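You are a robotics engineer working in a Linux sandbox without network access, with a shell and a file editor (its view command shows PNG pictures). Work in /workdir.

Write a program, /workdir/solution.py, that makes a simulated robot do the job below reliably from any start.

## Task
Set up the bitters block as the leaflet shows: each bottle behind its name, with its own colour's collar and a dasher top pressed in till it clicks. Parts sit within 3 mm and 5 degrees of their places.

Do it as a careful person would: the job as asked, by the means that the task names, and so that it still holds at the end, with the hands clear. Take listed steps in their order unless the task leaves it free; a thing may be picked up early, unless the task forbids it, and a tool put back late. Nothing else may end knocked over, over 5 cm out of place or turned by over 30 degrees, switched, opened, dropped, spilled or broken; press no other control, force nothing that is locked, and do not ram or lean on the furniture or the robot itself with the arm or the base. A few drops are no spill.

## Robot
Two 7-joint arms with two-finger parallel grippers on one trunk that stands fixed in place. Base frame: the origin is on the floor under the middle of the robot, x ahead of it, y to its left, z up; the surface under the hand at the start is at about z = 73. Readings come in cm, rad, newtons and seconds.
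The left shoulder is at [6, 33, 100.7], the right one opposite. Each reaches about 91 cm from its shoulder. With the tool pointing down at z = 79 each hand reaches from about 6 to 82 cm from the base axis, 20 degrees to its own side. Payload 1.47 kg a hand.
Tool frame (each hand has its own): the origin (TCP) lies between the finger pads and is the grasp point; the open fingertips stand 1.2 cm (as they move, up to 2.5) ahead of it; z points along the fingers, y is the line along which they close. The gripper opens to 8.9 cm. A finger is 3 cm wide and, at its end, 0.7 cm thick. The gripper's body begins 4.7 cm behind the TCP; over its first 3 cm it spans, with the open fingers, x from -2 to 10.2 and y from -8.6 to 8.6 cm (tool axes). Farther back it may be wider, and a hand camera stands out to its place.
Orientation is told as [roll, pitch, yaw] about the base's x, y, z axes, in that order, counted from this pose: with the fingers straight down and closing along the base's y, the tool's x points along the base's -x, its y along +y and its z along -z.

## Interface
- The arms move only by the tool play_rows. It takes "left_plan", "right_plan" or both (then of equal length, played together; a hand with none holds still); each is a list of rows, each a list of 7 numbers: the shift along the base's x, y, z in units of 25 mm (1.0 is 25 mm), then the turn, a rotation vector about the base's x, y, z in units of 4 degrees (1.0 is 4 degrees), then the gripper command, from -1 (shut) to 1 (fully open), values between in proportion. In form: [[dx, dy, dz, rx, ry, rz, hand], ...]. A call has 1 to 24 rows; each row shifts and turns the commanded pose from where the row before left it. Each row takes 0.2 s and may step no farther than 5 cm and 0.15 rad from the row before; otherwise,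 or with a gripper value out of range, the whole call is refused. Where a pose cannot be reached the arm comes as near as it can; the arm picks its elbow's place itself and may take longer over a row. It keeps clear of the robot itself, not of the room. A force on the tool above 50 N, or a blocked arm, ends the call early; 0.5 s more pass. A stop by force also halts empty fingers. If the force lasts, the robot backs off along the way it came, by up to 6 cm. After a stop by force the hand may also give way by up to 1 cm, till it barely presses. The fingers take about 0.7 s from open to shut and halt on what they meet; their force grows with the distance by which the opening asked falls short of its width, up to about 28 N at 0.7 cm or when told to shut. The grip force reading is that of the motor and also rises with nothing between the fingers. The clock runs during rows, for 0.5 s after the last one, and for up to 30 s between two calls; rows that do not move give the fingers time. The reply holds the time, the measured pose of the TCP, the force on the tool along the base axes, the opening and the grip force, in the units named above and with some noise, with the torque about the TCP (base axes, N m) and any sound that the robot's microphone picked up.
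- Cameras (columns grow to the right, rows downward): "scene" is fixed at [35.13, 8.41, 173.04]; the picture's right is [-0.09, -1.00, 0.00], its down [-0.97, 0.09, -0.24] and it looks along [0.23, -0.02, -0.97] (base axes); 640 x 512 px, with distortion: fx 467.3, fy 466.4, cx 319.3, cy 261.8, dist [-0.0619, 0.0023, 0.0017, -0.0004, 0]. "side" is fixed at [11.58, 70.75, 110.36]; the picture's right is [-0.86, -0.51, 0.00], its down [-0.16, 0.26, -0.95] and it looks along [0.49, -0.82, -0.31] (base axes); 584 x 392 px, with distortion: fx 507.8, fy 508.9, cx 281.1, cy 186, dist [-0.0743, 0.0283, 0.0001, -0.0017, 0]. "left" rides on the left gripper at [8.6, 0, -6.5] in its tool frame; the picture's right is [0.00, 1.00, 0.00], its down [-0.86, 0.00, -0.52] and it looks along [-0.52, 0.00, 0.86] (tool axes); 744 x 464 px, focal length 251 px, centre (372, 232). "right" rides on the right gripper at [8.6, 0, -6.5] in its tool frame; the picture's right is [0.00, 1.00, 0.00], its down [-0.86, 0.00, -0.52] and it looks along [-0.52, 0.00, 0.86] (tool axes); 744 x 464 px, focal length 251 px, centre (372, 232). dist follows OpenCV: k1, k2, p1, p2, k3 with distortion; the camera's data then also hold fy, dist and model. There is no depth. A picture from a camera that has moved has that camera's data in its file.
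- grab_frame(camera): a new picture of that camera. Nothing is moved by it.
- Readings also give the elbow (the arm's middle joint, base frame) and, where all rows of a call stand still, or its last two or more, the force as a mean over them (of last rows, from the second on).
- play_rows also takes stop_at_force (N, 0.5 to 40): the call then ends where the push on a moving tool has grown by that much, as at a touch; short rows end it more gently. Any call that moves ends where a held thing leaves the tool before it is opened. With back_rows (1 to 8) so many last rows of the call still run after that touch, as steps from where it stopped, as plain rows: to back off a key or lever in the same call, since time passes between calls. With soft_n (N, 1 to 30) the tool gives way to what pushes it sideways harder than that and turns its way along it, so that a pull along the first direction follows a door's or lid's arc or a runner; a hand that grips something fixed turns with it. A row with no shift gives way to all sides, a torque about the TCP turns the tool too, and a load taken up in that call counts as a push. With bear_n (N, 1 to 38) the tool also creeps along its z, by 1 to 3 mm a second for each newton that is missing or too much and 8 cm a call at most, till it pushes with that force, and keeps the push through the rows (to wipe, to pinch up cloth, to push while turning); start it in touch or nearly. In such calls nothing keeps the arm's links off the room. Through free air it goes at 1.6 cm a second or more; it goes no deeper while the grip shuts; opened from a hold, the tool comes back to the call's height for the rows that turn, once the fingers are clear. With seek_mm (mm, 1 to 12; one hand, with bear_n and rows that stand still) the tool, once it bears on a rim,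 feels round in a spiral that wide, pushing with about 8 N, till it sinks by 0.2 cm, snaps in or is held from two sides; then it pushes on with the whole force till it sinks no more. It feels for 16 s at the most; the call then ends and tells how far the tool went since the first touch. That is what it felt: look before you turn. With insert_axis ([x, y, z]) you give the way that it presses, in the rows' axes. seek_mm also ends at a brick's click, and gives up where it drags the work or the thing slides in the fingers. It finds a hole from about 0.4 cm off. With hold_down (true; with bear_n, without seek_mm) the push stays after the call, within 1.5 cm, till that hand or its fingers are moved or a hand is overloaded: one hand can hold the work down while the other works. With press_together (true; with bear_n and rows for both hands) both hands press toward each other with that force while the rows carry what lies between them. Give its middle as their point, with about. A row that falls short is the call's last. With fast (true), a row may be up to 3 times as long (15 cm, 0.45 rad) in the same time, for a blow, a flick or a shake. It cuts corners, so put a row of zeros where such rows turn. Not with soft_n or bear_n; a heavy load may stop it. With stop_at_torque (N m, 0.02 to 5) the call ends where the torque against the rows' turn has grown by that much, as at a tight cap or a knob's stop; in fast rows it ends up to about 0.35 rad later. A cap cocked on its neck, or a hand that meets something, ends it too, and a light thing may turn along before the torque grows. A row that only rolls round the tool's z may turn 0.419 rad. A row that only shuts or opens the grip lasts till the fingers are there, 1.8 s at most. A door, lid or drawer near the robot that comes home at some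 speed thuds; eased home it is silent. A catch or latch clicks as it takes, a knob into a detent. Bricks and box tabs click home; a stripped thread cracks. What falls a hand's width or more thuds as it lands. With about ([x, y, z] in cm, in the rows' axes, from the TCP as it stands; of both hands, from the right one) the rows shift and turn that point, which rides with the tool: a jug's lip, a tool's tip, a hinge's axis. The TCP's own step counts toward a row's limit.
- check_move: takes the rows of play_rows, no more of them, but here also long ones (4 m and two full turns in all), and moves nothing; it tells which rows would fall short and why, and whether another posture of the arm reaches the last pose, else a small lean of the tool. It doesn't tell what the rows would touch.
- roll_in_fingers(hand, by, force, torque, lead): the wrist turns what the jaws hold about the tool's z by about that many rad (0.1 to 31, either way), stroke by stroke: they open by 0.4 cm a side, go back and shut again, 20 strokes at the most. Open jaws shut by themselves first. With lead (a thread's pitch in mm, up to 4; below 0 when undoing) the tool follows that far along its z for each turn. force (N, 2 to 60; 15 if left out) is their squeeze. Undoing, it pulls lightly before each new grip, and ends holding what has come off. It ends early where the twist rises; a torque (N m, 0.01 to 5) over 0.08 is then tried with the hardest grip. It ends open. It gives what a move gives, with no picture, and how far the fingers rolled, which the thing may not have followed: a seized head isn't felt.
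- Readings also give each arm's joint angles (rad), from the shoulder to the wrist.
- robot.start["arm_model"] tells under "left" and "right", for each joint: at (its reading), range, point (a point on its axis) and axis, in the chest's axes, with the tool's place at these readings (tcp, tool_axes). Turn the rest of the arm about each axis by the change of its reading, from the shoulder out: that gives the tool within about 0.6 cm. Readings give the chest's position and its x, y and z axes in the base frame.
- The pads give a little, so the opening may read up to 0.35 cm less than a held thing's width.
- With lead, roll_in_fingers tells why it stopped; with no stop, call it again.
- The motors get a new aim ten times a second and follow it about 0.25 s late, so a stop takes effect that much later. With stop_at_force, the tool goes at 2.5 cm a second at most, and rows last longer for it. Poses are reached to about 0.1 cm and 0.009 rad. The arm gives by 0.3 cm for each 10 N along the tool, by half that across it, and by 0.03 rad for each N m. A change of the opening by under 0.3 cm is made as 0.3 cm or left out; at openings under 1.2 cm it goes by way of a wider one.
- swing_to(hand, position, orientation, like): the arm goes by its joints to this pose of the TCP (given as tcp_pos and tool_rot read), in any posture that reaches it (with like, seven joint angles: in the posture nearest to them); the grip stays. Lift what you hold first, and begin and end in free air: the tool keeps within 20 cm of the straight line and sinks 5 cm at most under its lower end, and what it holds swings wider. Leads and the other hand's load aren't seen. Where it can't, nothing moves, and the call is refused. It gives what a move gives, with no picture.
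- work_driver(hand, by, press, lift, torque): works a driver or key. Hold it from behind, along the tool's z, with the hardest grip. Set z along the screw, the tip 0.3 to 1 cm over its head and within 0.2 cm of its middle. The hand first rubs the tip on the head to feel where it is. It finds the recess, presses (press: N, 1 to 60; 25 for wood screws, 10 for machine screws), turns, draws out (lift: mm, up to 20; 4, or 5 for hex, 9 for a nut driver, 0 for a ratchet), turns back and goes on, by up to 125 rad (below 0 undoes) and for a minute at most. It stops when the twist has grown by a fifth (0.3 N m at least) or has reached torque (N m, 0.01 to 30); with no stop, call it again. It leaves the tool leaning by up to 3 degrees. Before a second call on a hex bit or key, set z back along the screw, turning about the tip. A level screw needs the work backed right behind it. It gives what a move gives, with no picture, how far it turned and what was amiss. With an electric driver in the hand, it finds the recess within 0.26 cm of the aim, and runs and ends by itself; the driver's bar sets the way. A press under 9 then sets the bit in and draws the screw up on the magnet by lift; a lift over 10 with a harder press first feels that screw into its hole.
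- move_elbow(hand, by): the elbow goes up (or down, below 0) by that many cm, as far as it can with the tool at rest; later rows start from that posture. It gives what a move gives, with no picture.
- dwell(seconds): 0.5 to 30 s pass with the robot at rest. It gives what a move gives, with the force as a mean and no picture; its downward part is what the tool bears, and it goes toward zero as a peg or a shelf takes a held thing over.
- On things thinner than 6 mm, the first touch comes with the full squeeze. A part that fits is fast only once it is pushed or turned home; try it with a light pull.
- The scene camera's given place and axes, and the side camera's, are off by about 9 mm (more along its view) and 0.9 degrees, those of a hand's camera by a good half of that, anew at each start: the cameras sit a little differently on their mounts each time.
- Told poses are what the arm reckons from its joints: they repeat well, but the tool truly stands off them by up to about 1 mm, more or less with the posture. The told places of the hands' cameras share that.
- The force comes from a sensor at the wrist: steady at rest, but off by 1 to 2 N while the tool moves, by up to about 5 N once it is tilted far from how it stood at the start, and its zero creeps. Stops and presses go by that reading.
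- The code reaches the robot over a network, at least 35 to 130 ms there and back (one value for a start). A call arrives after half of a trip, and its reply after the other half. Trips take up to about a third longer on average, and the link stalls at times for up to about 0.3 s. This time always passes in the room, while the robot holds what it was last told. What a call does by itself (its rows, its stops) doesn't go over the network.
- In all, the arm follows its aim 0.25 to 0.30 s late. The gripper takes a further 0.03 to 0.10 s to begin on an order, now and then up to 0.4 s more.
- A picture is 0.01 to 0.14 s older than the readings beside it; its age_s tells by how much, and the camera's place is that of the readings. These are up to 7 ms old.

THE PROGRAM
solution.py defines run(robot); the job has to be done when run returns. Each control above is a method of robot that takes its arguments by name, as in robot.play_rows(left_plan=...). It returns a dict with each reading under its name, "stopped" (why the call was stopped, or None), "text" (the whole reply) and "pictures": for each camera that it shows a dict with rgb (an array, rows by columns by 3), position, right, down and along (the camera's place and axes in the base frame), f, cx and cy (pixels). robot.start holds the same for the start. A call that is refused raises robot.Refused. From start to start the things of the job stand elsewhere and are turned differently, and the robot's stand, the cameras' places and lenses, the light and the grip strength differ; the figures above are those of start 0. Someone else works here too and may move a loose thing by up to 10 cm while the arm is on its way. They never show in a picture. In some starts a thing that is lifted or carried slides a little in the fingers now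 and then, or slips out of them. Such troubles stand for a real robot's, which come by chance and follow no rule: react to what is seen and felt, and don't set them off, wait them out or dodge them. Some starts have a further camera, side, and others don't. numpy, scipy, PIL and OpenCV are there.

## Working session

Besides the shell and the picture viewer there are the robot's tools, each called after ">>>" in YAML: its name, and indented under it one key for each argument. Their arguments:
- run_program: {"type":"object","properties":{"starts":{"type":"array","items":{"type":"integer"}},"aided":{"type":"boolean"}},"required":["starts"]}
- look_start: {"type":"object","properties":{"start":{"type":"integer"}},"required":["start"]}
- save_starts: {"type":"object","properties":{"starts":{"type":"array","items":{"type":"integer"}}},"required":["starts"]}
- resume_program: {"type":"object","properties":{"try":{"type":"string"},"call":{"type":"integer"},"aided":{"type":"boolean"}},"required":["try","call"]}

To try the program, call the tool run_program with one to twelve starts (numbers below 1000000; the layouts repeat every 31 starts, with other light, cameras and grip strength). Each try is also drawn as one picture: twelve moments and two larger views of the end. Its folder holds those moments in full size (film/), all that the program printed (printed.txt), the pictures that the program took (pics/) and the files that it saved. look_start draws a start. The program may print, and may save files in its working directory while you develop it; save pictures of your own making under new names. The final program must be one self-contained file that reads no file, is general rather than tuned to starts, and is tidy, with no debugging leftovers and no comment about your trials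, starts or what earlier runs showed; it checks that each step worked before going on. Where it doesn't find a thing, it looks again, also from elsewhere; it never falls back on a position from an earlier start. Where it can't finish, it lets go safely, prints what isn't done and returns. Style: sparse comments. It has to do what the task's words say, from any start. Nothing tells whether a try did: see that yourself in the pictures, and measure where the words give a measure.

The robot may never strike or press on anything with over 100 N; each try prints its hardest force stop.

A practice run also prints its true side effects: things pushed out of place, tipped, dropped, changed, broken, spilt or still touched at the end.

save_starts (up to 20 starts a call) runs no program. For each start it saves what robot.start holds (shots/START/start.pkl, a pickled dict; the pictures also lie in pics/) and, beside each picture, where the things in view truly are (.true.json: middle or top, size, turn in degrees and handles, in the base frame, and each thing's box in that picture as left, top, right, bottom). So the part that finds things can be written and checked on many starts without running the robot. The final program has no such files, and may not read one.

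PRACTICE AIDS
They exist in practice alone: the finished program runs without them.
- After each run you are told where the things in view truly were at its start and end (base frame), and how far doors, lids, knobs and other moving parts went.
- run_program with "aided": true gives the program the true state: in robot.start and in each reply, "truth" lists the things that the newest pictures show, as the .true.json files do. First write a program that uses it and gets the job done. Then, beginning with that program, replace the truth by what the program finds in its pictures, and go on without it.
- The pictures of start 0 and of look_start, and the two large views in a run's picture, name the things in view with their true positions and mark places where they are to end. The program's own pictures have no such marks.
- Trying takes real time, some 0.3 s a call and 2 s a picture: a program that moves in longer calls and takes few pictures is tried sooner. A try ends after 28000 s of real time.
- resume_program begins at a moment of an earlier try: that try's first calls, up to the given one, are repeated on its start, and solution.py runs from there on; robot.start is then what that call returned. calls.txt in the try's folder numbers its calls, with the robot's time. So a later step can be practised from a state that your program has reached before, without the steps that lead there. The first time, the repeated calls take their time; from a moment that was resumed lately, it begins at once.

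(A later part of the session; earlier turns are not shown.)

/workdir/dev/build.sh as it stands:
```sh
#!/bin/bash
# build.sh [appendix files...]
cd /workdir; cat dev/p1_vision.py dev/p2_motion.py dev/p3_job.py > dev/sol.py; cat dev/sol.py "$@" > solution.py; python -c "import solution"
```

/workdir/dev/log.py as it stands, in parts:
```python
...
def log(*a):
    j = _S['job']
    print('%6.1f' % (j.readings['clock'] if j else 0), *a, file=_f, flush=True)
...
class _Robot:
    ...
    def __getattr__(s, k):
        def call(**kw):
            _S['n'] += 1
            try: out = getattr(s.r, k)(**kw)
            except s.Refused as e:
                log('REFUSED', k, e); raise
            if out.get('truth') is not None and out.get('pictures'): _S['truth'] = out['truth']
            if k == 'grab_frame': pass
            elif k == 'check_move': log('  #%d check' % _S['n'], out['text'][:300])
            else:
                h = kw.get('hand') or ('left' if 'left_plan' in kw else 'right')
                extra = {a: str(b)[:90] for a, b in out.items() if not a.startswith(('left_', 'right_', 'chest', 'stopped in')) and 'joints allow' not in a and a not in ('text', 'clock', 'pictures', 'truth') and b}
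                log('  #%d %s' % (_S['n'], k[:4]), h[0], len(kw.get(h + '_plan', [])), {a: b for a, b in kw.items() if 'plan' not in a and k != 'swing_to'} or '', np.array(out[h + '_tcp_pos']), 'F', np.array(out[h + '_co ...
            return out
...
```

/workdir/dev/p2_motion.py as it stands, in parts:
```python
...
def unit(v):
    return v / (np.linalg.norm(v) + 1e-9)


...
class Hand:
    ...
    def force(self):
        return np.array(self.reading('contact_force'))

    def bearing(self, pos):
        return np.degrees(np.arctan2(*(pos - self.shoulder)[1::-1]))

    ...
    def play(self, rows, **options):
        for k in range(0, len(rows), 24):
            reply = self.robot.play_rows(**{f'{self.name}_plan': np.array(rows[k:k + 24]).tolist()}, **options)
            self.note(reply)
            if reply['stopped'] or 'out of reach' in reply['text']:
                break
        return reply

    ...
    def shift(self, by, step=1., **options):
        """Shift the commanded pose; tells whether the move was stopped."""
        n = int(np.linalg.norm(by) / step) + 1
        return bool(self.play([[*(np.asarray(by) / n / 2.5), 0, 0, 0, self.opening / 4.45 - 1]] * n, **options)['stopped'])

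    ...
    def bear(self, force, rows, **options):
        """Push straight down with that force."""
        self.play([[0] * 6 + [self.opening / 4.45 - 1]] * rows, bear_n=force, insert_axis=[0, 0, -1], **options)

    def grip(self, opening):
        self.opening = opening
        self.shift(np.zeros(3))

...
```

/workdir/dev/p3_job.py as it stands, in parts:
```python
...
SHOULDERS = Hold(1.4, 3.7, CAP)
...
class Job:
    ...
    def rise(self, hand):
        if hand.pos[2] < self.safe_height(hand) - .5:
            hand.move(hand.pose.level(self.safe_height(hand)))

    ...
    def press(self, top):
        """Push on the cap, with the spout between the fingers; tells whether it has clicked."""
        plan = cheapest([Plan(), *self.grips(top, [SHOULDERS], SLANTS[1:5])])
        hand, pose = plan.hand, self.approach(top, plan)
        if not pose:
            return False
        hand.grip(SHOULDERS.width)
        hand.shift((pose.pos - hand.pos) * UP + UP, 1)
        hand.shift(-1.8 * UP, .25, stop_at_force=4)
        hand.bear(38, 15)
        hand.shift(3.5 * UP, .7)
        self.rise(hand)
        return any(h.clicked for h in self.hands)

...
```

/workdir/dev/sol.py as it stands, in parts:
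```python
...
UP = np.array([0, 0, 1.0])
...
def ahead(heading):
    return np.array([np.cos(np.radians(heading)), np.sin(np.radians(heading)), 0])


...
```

```bash
cd /workdir && for s in 0 4 9; do echo == $s; grep -n -B7 -A4 "left the tool" runs/013_start$s/log.txt | grep -v TROUBLE | cut -c1-260; done
```

```text
== 0
208- 194.1   #104 play r 5  [42.47  3.42 79.39] F [0.2 0.6 0. ] w 4.49 j [ 1.3  0.4 -0.4  2.2 -0.4  0.5  1.5] 
209- 195.9   look k=31
210- 195.9  sight red collar [42.36  3.45 73.  ] q ([0.98], 1) err [-0.04  0.05  0.05] tilt 0/0 (0.0s)
211- 195.9   #106 play r 1  [42.33  3.44 79.43] F [-0.3  1.  -0.1] w 4.49 j [ 1.3  0.4 -0.4  2.2 -0.4  0.5  1.5] 
212- 196.9   #107 play r 7 {'stop_at_force': 4} [42.36  3.46 76.02] F [ 0.4  0.8 -0.2] w 4.49 j [ 1.2  0.5 -0.4  2.2 -0.4  0.4  1.5] 
213- 198.9   #108 play r 1  [42.36  3.47 76.05] F [0.3 0.7 0. ] w 3.16 j [ 1.2  0.5 -0.4  2.2 -0.4  0.4  1.5] 
214- 200.5  picked True [-1.04 -0.    2.87] (10.2s)
215: 200.5   #109 play r 6  [42.28  3.38 86.62] F [-0.2  0.7  0.1] w 0.0 j [ 1.3  0.2 -0.4  2.2 -0.4  0.7  1.4] {'stopped': 'stopped in row 5 (right hand): the held thing left the tool; the commanded pose is now the'}
217- 201.9   #110 play r 1  [42.23  3.37 86.66] F [ 0.   0.9 -0.2] w 4.52 j [ 1.3  0.2 -0.4  2.2 -0.4  0.7  1.4] 
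218- 203.1   #111 play r 2  [42.24  3.36 90.28] F [-0.1  0.5 -0.2] w 4.52 j [ 1.3  0.1 -0.4  2.1 -0.4  0.8  1.4] 
219- 204.2 SEARCH red collar
220- 204.2   #112 play r 17  [ 48.   -41.97 102.04] F [-0.2  0.5 -0.3] w 4.52 j [ 0.9 -0.6 -1.   2.2 -0.6  1.1  0.2] 
--
404- 393.4  sight orange top [64.83  2.33 84.4 ] q ([0.74], 1) err [ 0.03 -0.07 -0.1 ] tilt 0/0 (0.0s)
405- 393.4   #231 play r 1  [64.9   2.33 93.35] F [ 0.1  0.2 -0.4] w 3.67 j [ 0.3  0.5  0.3  1.5 -0.2  0.7  0.2] {'stops so far': '1'}
406- 394.4   #232 play r 1  [64.79  2.33 93.31] F [ 0.1  0.4 -0.1] w 3.67 j [ 0.3  0.5  0.3  1.5 -0.2  0.7  0.2] {'stops so far': '1'}
407- 395.2   #233 play r 1  [64.78  2.33 93.31] F [0.  0.3 0. ] w 1.4 j [ 0.3  0.5  0.3  1.5 -0.2  0.7  0.2] {'stops so far': '1'}
408- 396.3   #234 play r 3  [64.8   2.32 90.82] F [ 0.3  0.2 -0.5] w 1.4 j [ 0.3  0.6  0.3  1.6 -0.3  0.7  0.2] {'stops so far': '1'}
409- 397.6   #235 play r 8 {'stop_at_force': 4} [64.84  2.36 90.04] F [-0.1  0.1  0.9] w 1.4 j [ 0.3  0.6  0.3  1.6 -0.3  0.7  0.2] {'stopped': 'stopped in row 7 (right hand): the force on the tool changed by as much as was asked; the ', 'stops so far': '1'}
410- 399.7   #236 play r 15 {'bear_n': 38, 'insert_axis': [0, 0, -1]} [65.31  2.83 89.96] F [-7.4 -3.5 39. ] w 1.44 j [ 0.3  0.6  0.3  1.6 -0.3  0.6  0.2] {'heard': 'snap', 'stops so far': '1'}
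411: 403.9   #237 play r 6  [64.82  2.36 89.9 ] F [-0.6  0.1  0.1] w 1.4 j [ 0.3  0.6  0.3  1.6 -0.3  0.7  0.2] {'stopped': 'stopped in row 6 (right hand): the held thing left the tool; the commanded pose is now the', 'stops so far': '1'}
412- 406.2   #238 play r 2  [64.82  2.38 93.08] F [ 0.   0.2 -0.8] w 1.36 j [ 0.3  0.5  0.3  1.5 -0.2  0.7  0.2] {'stops so far': '1'}
413- 407.2  pressed True (26.3s)
414- 407.2 PLAN green top to green bottle tilt 0: 0.6 left w 2.48 heading -75 slant 20 (1.9s)
415- 407.2   #239 play r 17  [ 48.01 -42.01 102.05] F [-0.2  0.6  0.1] w 1.36 j [-0.2 -0.3 -0.1  2.3  0.   1.  -0.2] {'stops so far': '1'}
== 4
334- 302.1  sight red bottle [70.8 20.4 74.4] q ([0.8], 1) err [-0.1 -0.1  0. ] tilt 0/0 (0.1s)
335- 302.1  sight red top [70.75 20.4  84.4 ] q ([0.76], 1) err [-0.15  0.   -0.1 ] tilt 0/0 (0.0s)
336- 302.1   #186 play l 1  [70.58 20.32 93.32] F [ 0.2 -0.5  0.3] w 3.69 j [ 0.4  0.4 -0.2  1.7 -0.3  0.6  0.7] 
337- 303.2   #187 play l 1  [70.58 20.32 93.32] F [ 0.  -0.6  0.2] w 1.35 j [ 0.4  0.4 -0.2  1.7 -0.3  0.6  0.7] 
338- 304.2   #188 play l 3  [70.6  20.31 90.91] F [ 0.4 -0.8  0.8] w 1.35 j [ 0.4  0.4 -0.2  1.8 -0.3  0.6  0.7] 
339- 305.4   #189 play l 8 {'stop_at_force': 4} [70.65 20.31 90.  ] F [ 0.1 -0.5  1.2] w 1.35 j [ 0.4  0.5 -0.2  1.8 -0.3  0.5  0.7] {'stopped': 'stopped in row 8 (left hand): the force on the tool changed by as much as was asked; the c'}
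340- 307.6   #190 play l 15 {'bear_n': 38, 'insert_axis': [0, 0, -1]} [71.18 20.21 89.94] F [-7.2  2.1 38.1] w 1.12 j [ 0.4  0.5 -0.2  1.8 -0.3  0.5  0.7] {'heard': 'snap'}
341: 311.2   #191 play l 6  [70.6  20.39 90.  ] F [ 0.2 -0.4  0.6] w 1.4 j [ 0.4  0.5 -0.2  1.8 -0.3  0.5  0.7] {'stopped': 'stopped in row 6 (left hand): the held thing left the tool; the commanded pose is now the '}
342- 313.1   #192 play l 2  [70.58 20.41 93.04] F [ 0.  -1.1  0.1] w 1.4 j [ 0.4  0.4 -0.2  1.8 -0.3  0.6  0.7] 
343- 314.1  pressed True (23.9s)
344- 314.1 PLAN orange top to orange bottle tilt 0: 0.4 left w 2.48 heading -105 slant 20 (1.4s)
345- 314.1   #193 play l 24  [51.9  -2.75 93.67] F [ 0.1 -0.7  0.5] w 3.72 j [ 0.1  0.4  0.6  1.8  0.2  0.9 -1.3] 
--
377- 343.3  sight orange bottle [71.33 12.89 74.4 ] q ([0.7], 1) err [-0.17 -0.01  0.  ] tilt 0/0 (0.0s)
378- 343.3  sight orange top [71.33 12.89 84.4 ] q ([0.68], 1) err [-0.17 -0.11 -0.1 ] tilt 0/0 (0.0s)
379- 343.3   #212 play l 1  [71.3  12.87 93.28] F [ 0.3 -0.4  0.7] w 1.35 j [ 0.5  0.5 -0.3  1.6  0.2  0.7 -0.1] 
380- 344.5   #213 play l 3  [71.32 12.84 90.87] F [ 0.5 -0.3  1. ] w 1.35 j [ 0.5  0.6 -0.3  1.6  0.2  0.7 -0.1] 
381- 345.8   #214 play l 8 {'stop_at_force': 4} [71.35 12.83 89.94] F [ 0.  -0.5  1.8] w 1.35 j [ 0.5  0.6 -0.3  1.6  0.2  0.7 -0.1] {'stopped': 'stopped in row 7 (left hand): the force on the tool changed by as much as was asked; the c'}
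382- 347.9   #215 play l 15 {'bear_n': 38, 'insert_axis': [0, 0, -1]} [71.92 12.77 89.89] F [-7.9  1.5 39.3] w 1.27 j [ 0.5  0.6 -0.3  1.6  0.2  0.6 -0.1] {'heard': 'snap'}
383- 351.5   #216 play l 6  [71.29 12.91 89.82] F [ 0.2 -0.5  2.9] w 1.04 j [ 0.5  0.6 -0.3  1.6  0.2  0.7 -0.1] 
384: 353.3   #217 play l 2  [71.28 12.86 92.98] F [-0.1 -0.7  0.6] w 1.4 j [ 0.5  0.5 -0.3  1.6  0.2  0.7 -0.1] {'stopped': 'stopped in row 2 (left hand): the held thing left the tool; the commanded pose is now the '}
387- 354.3   #218 play l 2  [71.34 12.9  95.86] F [ 0.5 -0.3  0.8] w 3.72 j [ 0.5  0.5 -0.3  1.5  0.2  0.8 -0.1] 
388- 355.7   look k=58
389- 355.7  sight block [71.64  9.18 73.  ] q ([0.9], 1) err [-0.16 -0.12  0.  ] tilt 0/0 (0.1s)
390- 355.7  sight orange bottle [71.37 12.87 74.4 ] q ([0.83], 1) err [-0.13 -0.13  0.  ] tilt 0/0 (0.0s)
--
394- 357.0  sight block [71.64  9.21 73.  ] q ([0.88], 1) err [-0.16 -0.09  0.  ] tilt 0/0 (0.1s)
395- 357.0  sight orange bottle [71.33 12.91 74.4 ] q ([0.7], 1) err [-0.17 -0.09  0.  ] tilt 0/0 (0.0s)
396- 357.0  sight orange top [71.34 12.89 84.4 ] q ([0.6], 1) err [-0.16 -0.11 -0.  ] tilt 0/0 (0.0s)
397- 357.0   #222 play l 1  [71.34 12.86 93.2 ] F [ 0.1 -0.4  0.7] w 1.4 j [ 0.5  0.5 -0.3  1.6  0.2  0.7 -0.1] 
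398- 358.2   #223 play l 3  [71.39 12.88 90.89] F [ 0.2 -1.   0.4] w 1.4 j [ 0.5  0.6 -0.3  1.6  0.2  0.7 -0.1] 
399- 359.5   #224 play l 8 {'stop_at_force': 4} [71.36 12.83 89.84] F [-0.1 -0.3  1.6] w 1.4 j [ 0.5  0.6 -0.3  1.6  0.2  0.7 -0.1] {'stopped': 'stopped in row 8 (left hand): the force on the tool changed by as much as was asked; the c'}
400- 361.7   #225 play l 15 {'bear_n': 38, 'insert_axis': [0, 0, -1]} [71.97 12.74 89.88] F [-7.5  2.1 38.5] w 1.43 j [ 0.5  0.6 -0.3  1.6  0.2  0.6 -0.1] 
401: 365.3   #226 play l 6  [71.37 12.79 89.82] F [-0.1 -0.5  2.2] w 1.4 j [ 0.5  0.6 -0.3  1.6  0.2  0.7 -0.1] {'stopped': 'stopped in row 6 (left hand): the held thing left the tool; the commanded pose is now the '}
402- 367.1   #227 play l 2  [71.39 12.82 93.11] F [ 0.1 -0.7  0.4] w 1.4 j [ 0.5  0.5 -0.3  1.5  0.2  0.7 -0.1] 
403- 368.1  pressed True (21.9s)
404- 368.1 PLAN green top to green bottle tilt 0: 0.4 left w 2.48 heading -105 slant 20 (2.0s)
405- 368.1   #228 play l 18  [49.76 -6.99 93.59] F [ 0.2 -0.4  0.8] w 3.72 j [ 0.4  0.3  0.2  1.8  0.3  0.9 -1.3] 
== 9
129- 107.0   #48 play l 2  [72.63 22.25 88.4 ] F [0. 1. 0.] w 4.16 j [ 0.4  0.6 -0.3  1.6  0.2  0.6  0.1] 
130- 108.2   look k=16
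131- 108.2  sight orange bottle [72.59 22.33 73.  ] q ([0.87], 1) err [-0.11 -0.07  0.  ] tilt 0/0 (0.0s)
132- 108.2   #50 play l 1  [72.6  22.39 88.38] F [-0.1  1.1 -0.2] w 4.16 j [ 0.4  0.6 -0.3  1.6  0.2  0.6  0.1] 
133- 109.3   #51 play l 8 {'stop_at_force': 4} [72.6  22.35 84.85] F [-0.3  1.2  0. ] w 4.16 j [ 0.4  0.6 -0.3  1.7  0.2  0.5  0.1] 
134- 111.5   #52 play l 1  [72.6  22.35 84.87] F [-0.1  1.1  0. ] w 2.08 j [ 0.4  0.6 -0.3  1.7  0.2  0.5  0.1] 
135- 112.8  picked True [-4.    0.04 11.18] (8.5s)
136: 112.8   #53 play l 6  [72.54 22.34 96.07] F [-0.3  0.7 -0.4] w 0.0 j [ 0.4  0.5 -0.3  1.6  0.1  0.8  0.1] {'stopped': 'stopped in row 5 (left hand): the held thing left the tool; the commanded pose is now the '}
138- 114.3   #54 play l 1  [72.49 22.35 96.08] F [-0.3  0.9 -0.4] w 4.22 j [ 0.4  0.5 -0.3  1.6  0.1  0.8  0.1] 
139- 115.6 SEARCH orange bottle
140- 115.6   #55 play l 12  [69.73 26.25 96.  ] F [ 0.4  1.5 -0.2] w 8.88 j [ 0.   0.4 -0.   1.6  0.5  0.9 -1.2] 
141- 118.8   look k=17
--
444- 438.3  sight green bottle [65.9  -5.58 74.4 ] q ([0.79], 1) err [0.1  0.02 0.  ] tilt 0/0 (0.1s)
445- 438.3  sight green top [65.81 -5.58 84.4 ] q ([0.65], 1) err [ 0.01  0.02 -0.1 ] tilt 0/0 (0.1s)
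446- 438.3   #253 play r 1  [65.72 -5.57 93.38] F [ 0.  -0.5  0.2] w 3.7 j [ 0.7  0.4 -0.2  1.8 -0.2  0.6  0.6] {'stops so far': '2'}
447- 439.5   #254 play r 1  [65.72 -5.57 93.37] F [-0.1 -0.5  0.4] w 1.39 j [ 0.7  0.4 -0.2  1.8 -0.2  0.6  0.6] {'stops so far': '2'}
448- 440.6   #255 play r 3  [65.72 -5.66 90.83] F [ 0.  -0.4 -0.3] w 1.39 j [ 0.7  0.4 -0.2  1.8 -0.2  0.5  0.7] {'stops so far': '2'}
449- 441.9   #256 play r 8 {'stop_at_force': 4} [65.76 -5.54 90.05] F [-0.5 -0.4  0.6] w 1.39 j [ 0.7  0.5 -0.2  1.8 -0.2  0.5  0.7] {'stopped': 'stopped in row 7 (right hand): the force on the tool changed by as much as was asked; the ', 'stops so far': '2'}
450- 444.0   #257 play r 15 {'bear_n': 38, 'insert_axis': [0, 0, -1]} [66.33 -5.42 90.01] F [-5.5 -5.3 38.1] w 1.19 j [ 0.7  0.5 -0.2  1.8 -0.2  0.5  0.7] {'heard': 'snap', 'stops so far': '2'}
451: 447.6   #258 play r 6  [65.76 -5.68 90.14] F [-0.1 -0.4  0.2] w 1.45 j [ 0.7  0.5 -0.2  1.8 -0.2  0.5  0.7] {'stopped': 'stopped in row 6 (right hand): the held thing left the tool; the commanded pose is now the', 'stops so far': '2'}
452- 449.9   #259 play r 2  [65.72 -5.69 93.09] F [-0.1 -0.5  0.1] w 1.45 j [ 0.7  0.4 -0.2  1.8 -0.2  0.6  0.6] {'stops so far': '2'}
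453- 450.9  pressed True (24.7s)
454- 450.9 PLAN blue top to blue bottle tilt 0: 0.6 right w 2.48 heading -30 slant 20 (2.0s)
455- 450.9   #260 play r 9  [42.94 -6.45 93.63] F [-0.3  0.   0.2] w 3.73 j [ 0.9 -0.1 -0.2  2.3 -0.5  0.9  1.6] {'stops so far': '2'}
--
461- 456.9  sight rack [41.15  0.3  73.  ] q ([0.88], 1) err [ 0.05 -0.1   0.  ] tilt 0/0 (0.0s)
462- 456.9  sight blue top [43.   -6.62 73.6 ] q ([0.57], 1) err [ 0.   -0.02 -0.  ] tilt 0/0 (0.0s)
463- 456.9   #264 play r 1  [42.98 -6.68 81.44] F [-0.2 -0.4  0.1] w 3.73 j [ 0.9  0.2 -0.2  2.4 -0.6  0.6  1.7] {'stops so far': '2'}
464- 458.0   #265 play r 7 {'stop_at_force': 4} [43.02 -6.67 77.94] F [ 0.  -0.2  0.5] w 3.73 j [ 0.9  0.3 -0.2  2.4 -0.6  0.5  1.8] {'stops so far': '2'}
465- 460.1   #266 play r 1  [43.01 -6.68 77.95] F [-0.4 -0.3  0.7] w 2.51 j [ 0.9  0.3 -0.2  2.4 -0.6  0.5  1.8] {'stops so far': '2'}
466- 461.1  picked True [-1.51  0.    4.08] (10.0s)
467- 461.1   #267 play r 7  [42.95 -6.69 94.48] F [ 0.  -0.5 -0.2] w 2.51 j [ 0.9 -0.1 -0.1  2.3 -0.4  0.9  1.5] {'stops so far': '2'}
468: 463.2   #268 play r 13  [ 56.31 -12.28  94.45] F [0.4 0.  0. ] w 0.0 j [ 0.7  0.1 -0.3  2.2 -0.1  0.6  0.3] {'stopped': 'stopped in row 9 (right hand): the held thing left the tool; the commanded pose is now the', 'heard': 'thud', 'stops so far': '2'}
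470- 465.8   #269 play r 1  [ 56.29 -12.31  94.42] F [ 0.2 -0.1  0.3] w 3.7 j [ 0.7  0.1 -0.3  2.2 -0.1  0.6  0.3] {'stops so far': '2'}
471- 467.0 SEARCH blue top
472- 467.0   #270 play r 8  [ 51.63 -10.33  96.05] F [-0.1 -0.3  0.2] w 8.84 j [ 0.8 -0.  -0.2  2.2 -0.5  0.8  1.3] {'stops so far': '2'}
473- 469.4   look k=70
```

View /workdir/runs/013_start9/film.png

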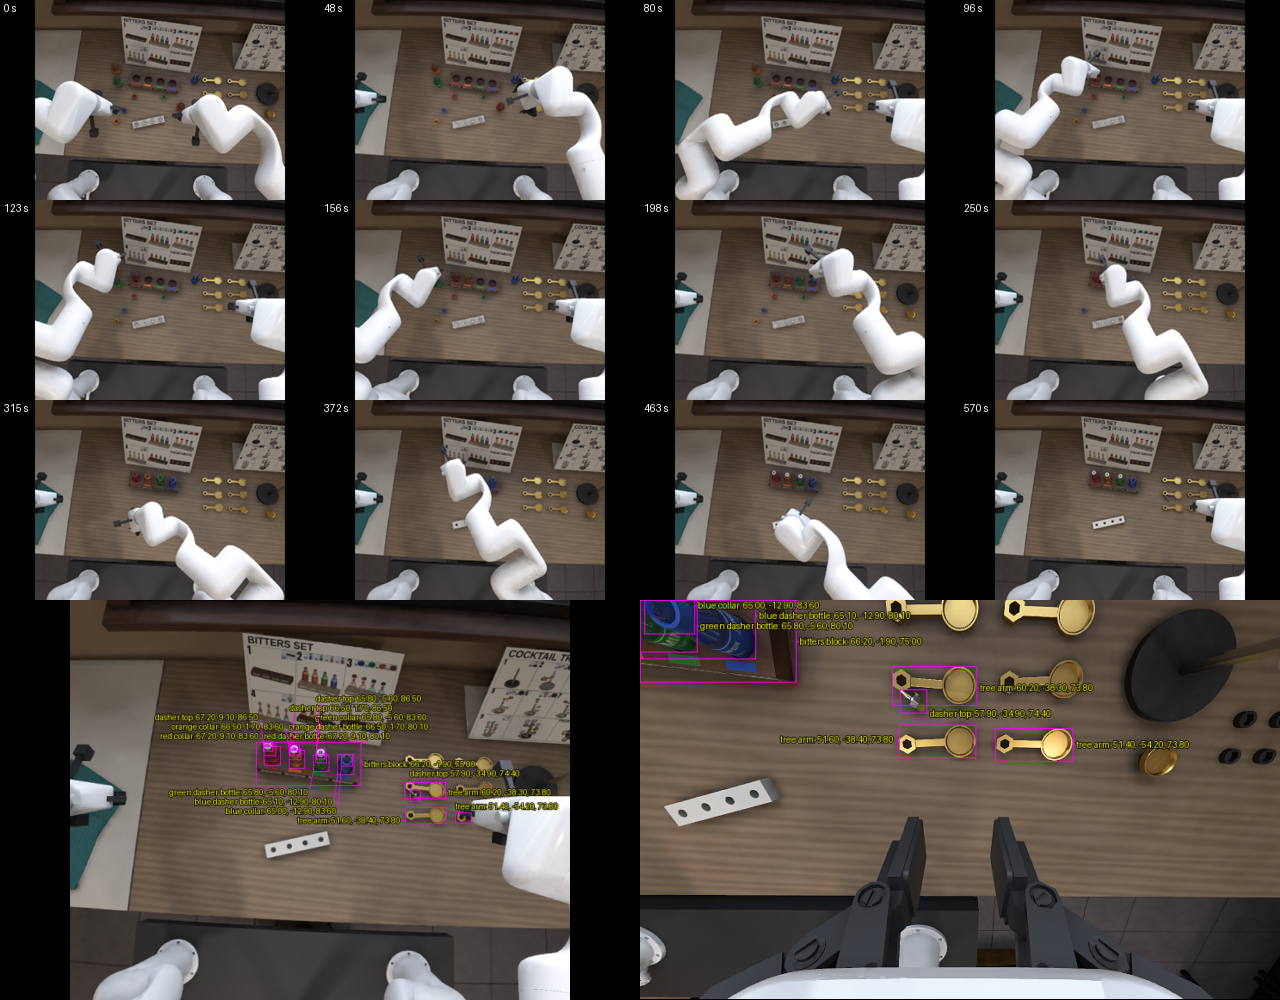

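```bash
cd /workdir && python - <<'EOF'
p='dev/p2_motion.py'; s=open(p).read()
s=s.replace('''        """Push straight down with that force."""
        self.play([[0] * 6 + [self.opening / 4.45 - 1]] * rows, bear_n=force, insert_axis=[0, 0, -1], **options)
''','''        """Push straight down with that force; aimed a little back, since the arm gives outward."""
        axis = unit(-UP - .22 * ahead(self.bearing(self.pos)))
        self.play([[0] * 6 + [self.opening / 4.45 - 1]] * rows, bear_n=force, insert_axis=axis.tolist(), **options)
''')
open(p,'w').write(s)
p='dev/p3_job.py'; s=open(p).read()
s=s.replace('''        hand.shift(3.5 * UP, .7)
        self.rise(hand)
''','''        hand.shift(3.5 * UP + .77 * ahead(hand.bearing(hand.pos)), .7)
        hand.grip(SHOULDERS.opening)
        self.rise(hand)
''')
open(p,'w').write(s)
p='dev/log.py'; s=open(p).read()
s=s.replace("'chest', 'stopped in'","'chest', 'stopped in', 'stops so'").replace("extra = {a: str(b)[:90]","extra = {a: str(b).replace('stopped in ', '').replace('the force on the tool changed by as much as was asked', 'touch').split(';')[0][:90]")
open(p,'w').write(s)
EOF
dev/build.sh dev/log.py; rm -f log.txt looks.pkl; grep -n "PLAN\|sight blue top\|SURVEY\|lowered\|TROUBLE" runs/013_start18/log.txt | cut -c1-200 | tail -42
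```

```text
47:  24.3  sight blue top None q ([0.16], 1)  (7.7s)
48:  24.3 SURVEY left [-0.27  0.3   0.45] [-0.   -0.42  0.14] (77.7s)
94:  73.2  sight blue top [57.22 -3.32 73.51] q ([0.56, 0.35, 0.25, 0.17], 4) err [-0.   -0.07 -0.07] tilt 67/69 (10.0s)
95:  73.2 SURVEY right [-0.44  0.51  0.84] [-0.28  0.1  -0.32] (54.4s)
96:  73.2 PLAN red bottle to block tilt 0: 1.5 left w 2.04 heading -60 slant 32 (1.8s)
120: 112.9  lowered True [-0.03 -0.03 -0.04] heading -60 lean 32 (4.8s)
123: 115.1 PLAN orange bottle to block tilt 0: 0.2 left w 2.04 heading 15 slant 26 (1.1s)
147: 140.1  lowered True [0.08 0.05 0.57] heading -60 lean 25 (5.4s)
150: 142.7 PLAN green bottle to block tilt 0: 0.2 left w 2.04 heading 30 slant 20 (1.3s)
173: 166.5  lowered True [-0.02 -0.07  0.22] heading -30 lean 20 (6.0s)
176: 168.5 PLAN blue bottle to block tilt 0: 0.6 right w 2.04 heading -15 slant 20 (1.8s)
199: 191.5  lowered False [0.03 0.03 2.24] heading 15 lean 20 (3.2s)
202: 211.3  lowered True [ 0.1  -0.21  0.09] heading 16 lean 22 (2.4s)
205: 214.1 PLAN red collar to red bottle tilt 0: 0.8 right w 3.08 heading -15 slant 26 (1.6s)
229: 239.2  lowered True [0.05 0.06 0.03] heading 45 lean 27 (5.5s)
232: 241.6 PLAN orange collar to orange bottle tilt 0: 1.1 left w 3.08 heading 60 slant 20 (1.3s)
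254: 270.9  lowered True [0.08 0.06 0.1 ] heading -30 lean 20 (4.9s)
257: 273.1 PLAN green collar to green bottle tilt 0: 0.5 left w 3.08 heading -90 slant 20 (1.7s)
276: 293.7  lowered True [ 0.06 -0.01  0.03] heading -30 lean 20 (6.0s)
279: 295.9 PLAN blue collar to blue bottle tilt 0: 0.8 right w 3.08 heading -0 slant 20 (1.2s)
304: 326.0  lowered True [-0.01 -0.08  0.03] heading 15 lean 21 (6.1s)
307: 328.2 PLAN red top to red bottle tilt 0: 0.8 left w 2.48 heading 15 slant 20 (1.2s)
332: 354.2  lowered True [ 0.02 -0.01  0.2 ] heading -15 lean 20 (4.9s)
355: 371.9 PLAN orange top to orange bottle tilt 0: 0.3 left w 2.48 heading -105 slant 20 (1.2s)
377: 395.1  lowered True [ 0.07 -0.01  0.25] heading -30 lean 20 (5.8s)
398: 413.6 PLAN green top to green bottle tilt 0: 0.2 left w 2.48 heading -90 slant 20 (1.3s)
422: 436.9  lowered True [-0.01 -0.04  0.18] heading -30 lean 20 (4.3s)
442: 453.5 PLAN blue top to blue bottle tilt 0: inf None w None heading 0 slant 0 (0.0s)
443: 453.5 PLAN blue top to rack tilt 0: inf None w None heading 0 slant 0 (0.0s)
444: 453.5 PLAN blue top to None tilt 67: 5.2 right w 0.7 heading 115 slant 72 (0.5s)
448: 463.5  sight blue top [57.3  -3.66 73.51] q ([0.41], 1) err [-0.05 -0.32 -0.07] tilt 67/65 (0.1s)
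451: 465.4  sight blue top [57.45 -3.35 73.51] q ([0.45], 1) err [ 0.01 -0.06 -0.07] tilt 67/65 (0.1s)
463: 483.1  lowered True [ 0.07 -0.   -0.26] heading 15 lean 23 (2.4s)
466: 485.9 PLAN blue top to blue bottle tilt 0: 1.4 right w 2.48 heading 15 slant 52 (1.1s)
469: 489.4  sight blue top [46.25  2.16 73.51] q ([0.57], 1) err [-0.01 -0.04 -0.07] tilt 67/65 (0.0s)
472: 491.4  sight blue top [46.17  2.09 73.51] q ([0.61], 1) err [-0.1  -0.1  -0.07] tilt 67/65 (0.0s)
488: 508.5  lowered True [ 0.03 -0.01  0.25] heading 90 lean 52 (5.8s)
496: 517.8  sight blue top [69.16 -7.78 84.4 ] q ([0.67], 1) err [-0.04 -0.08 -0.1 ] tilt 0/0 (0.0s)
501: 519.0  sight blue top [69.13 -7.77 84.4 ] q ([0.56], 1) err [-0.07 -0.07 -0.1 ] tilt 0/0 (0.1s)
```

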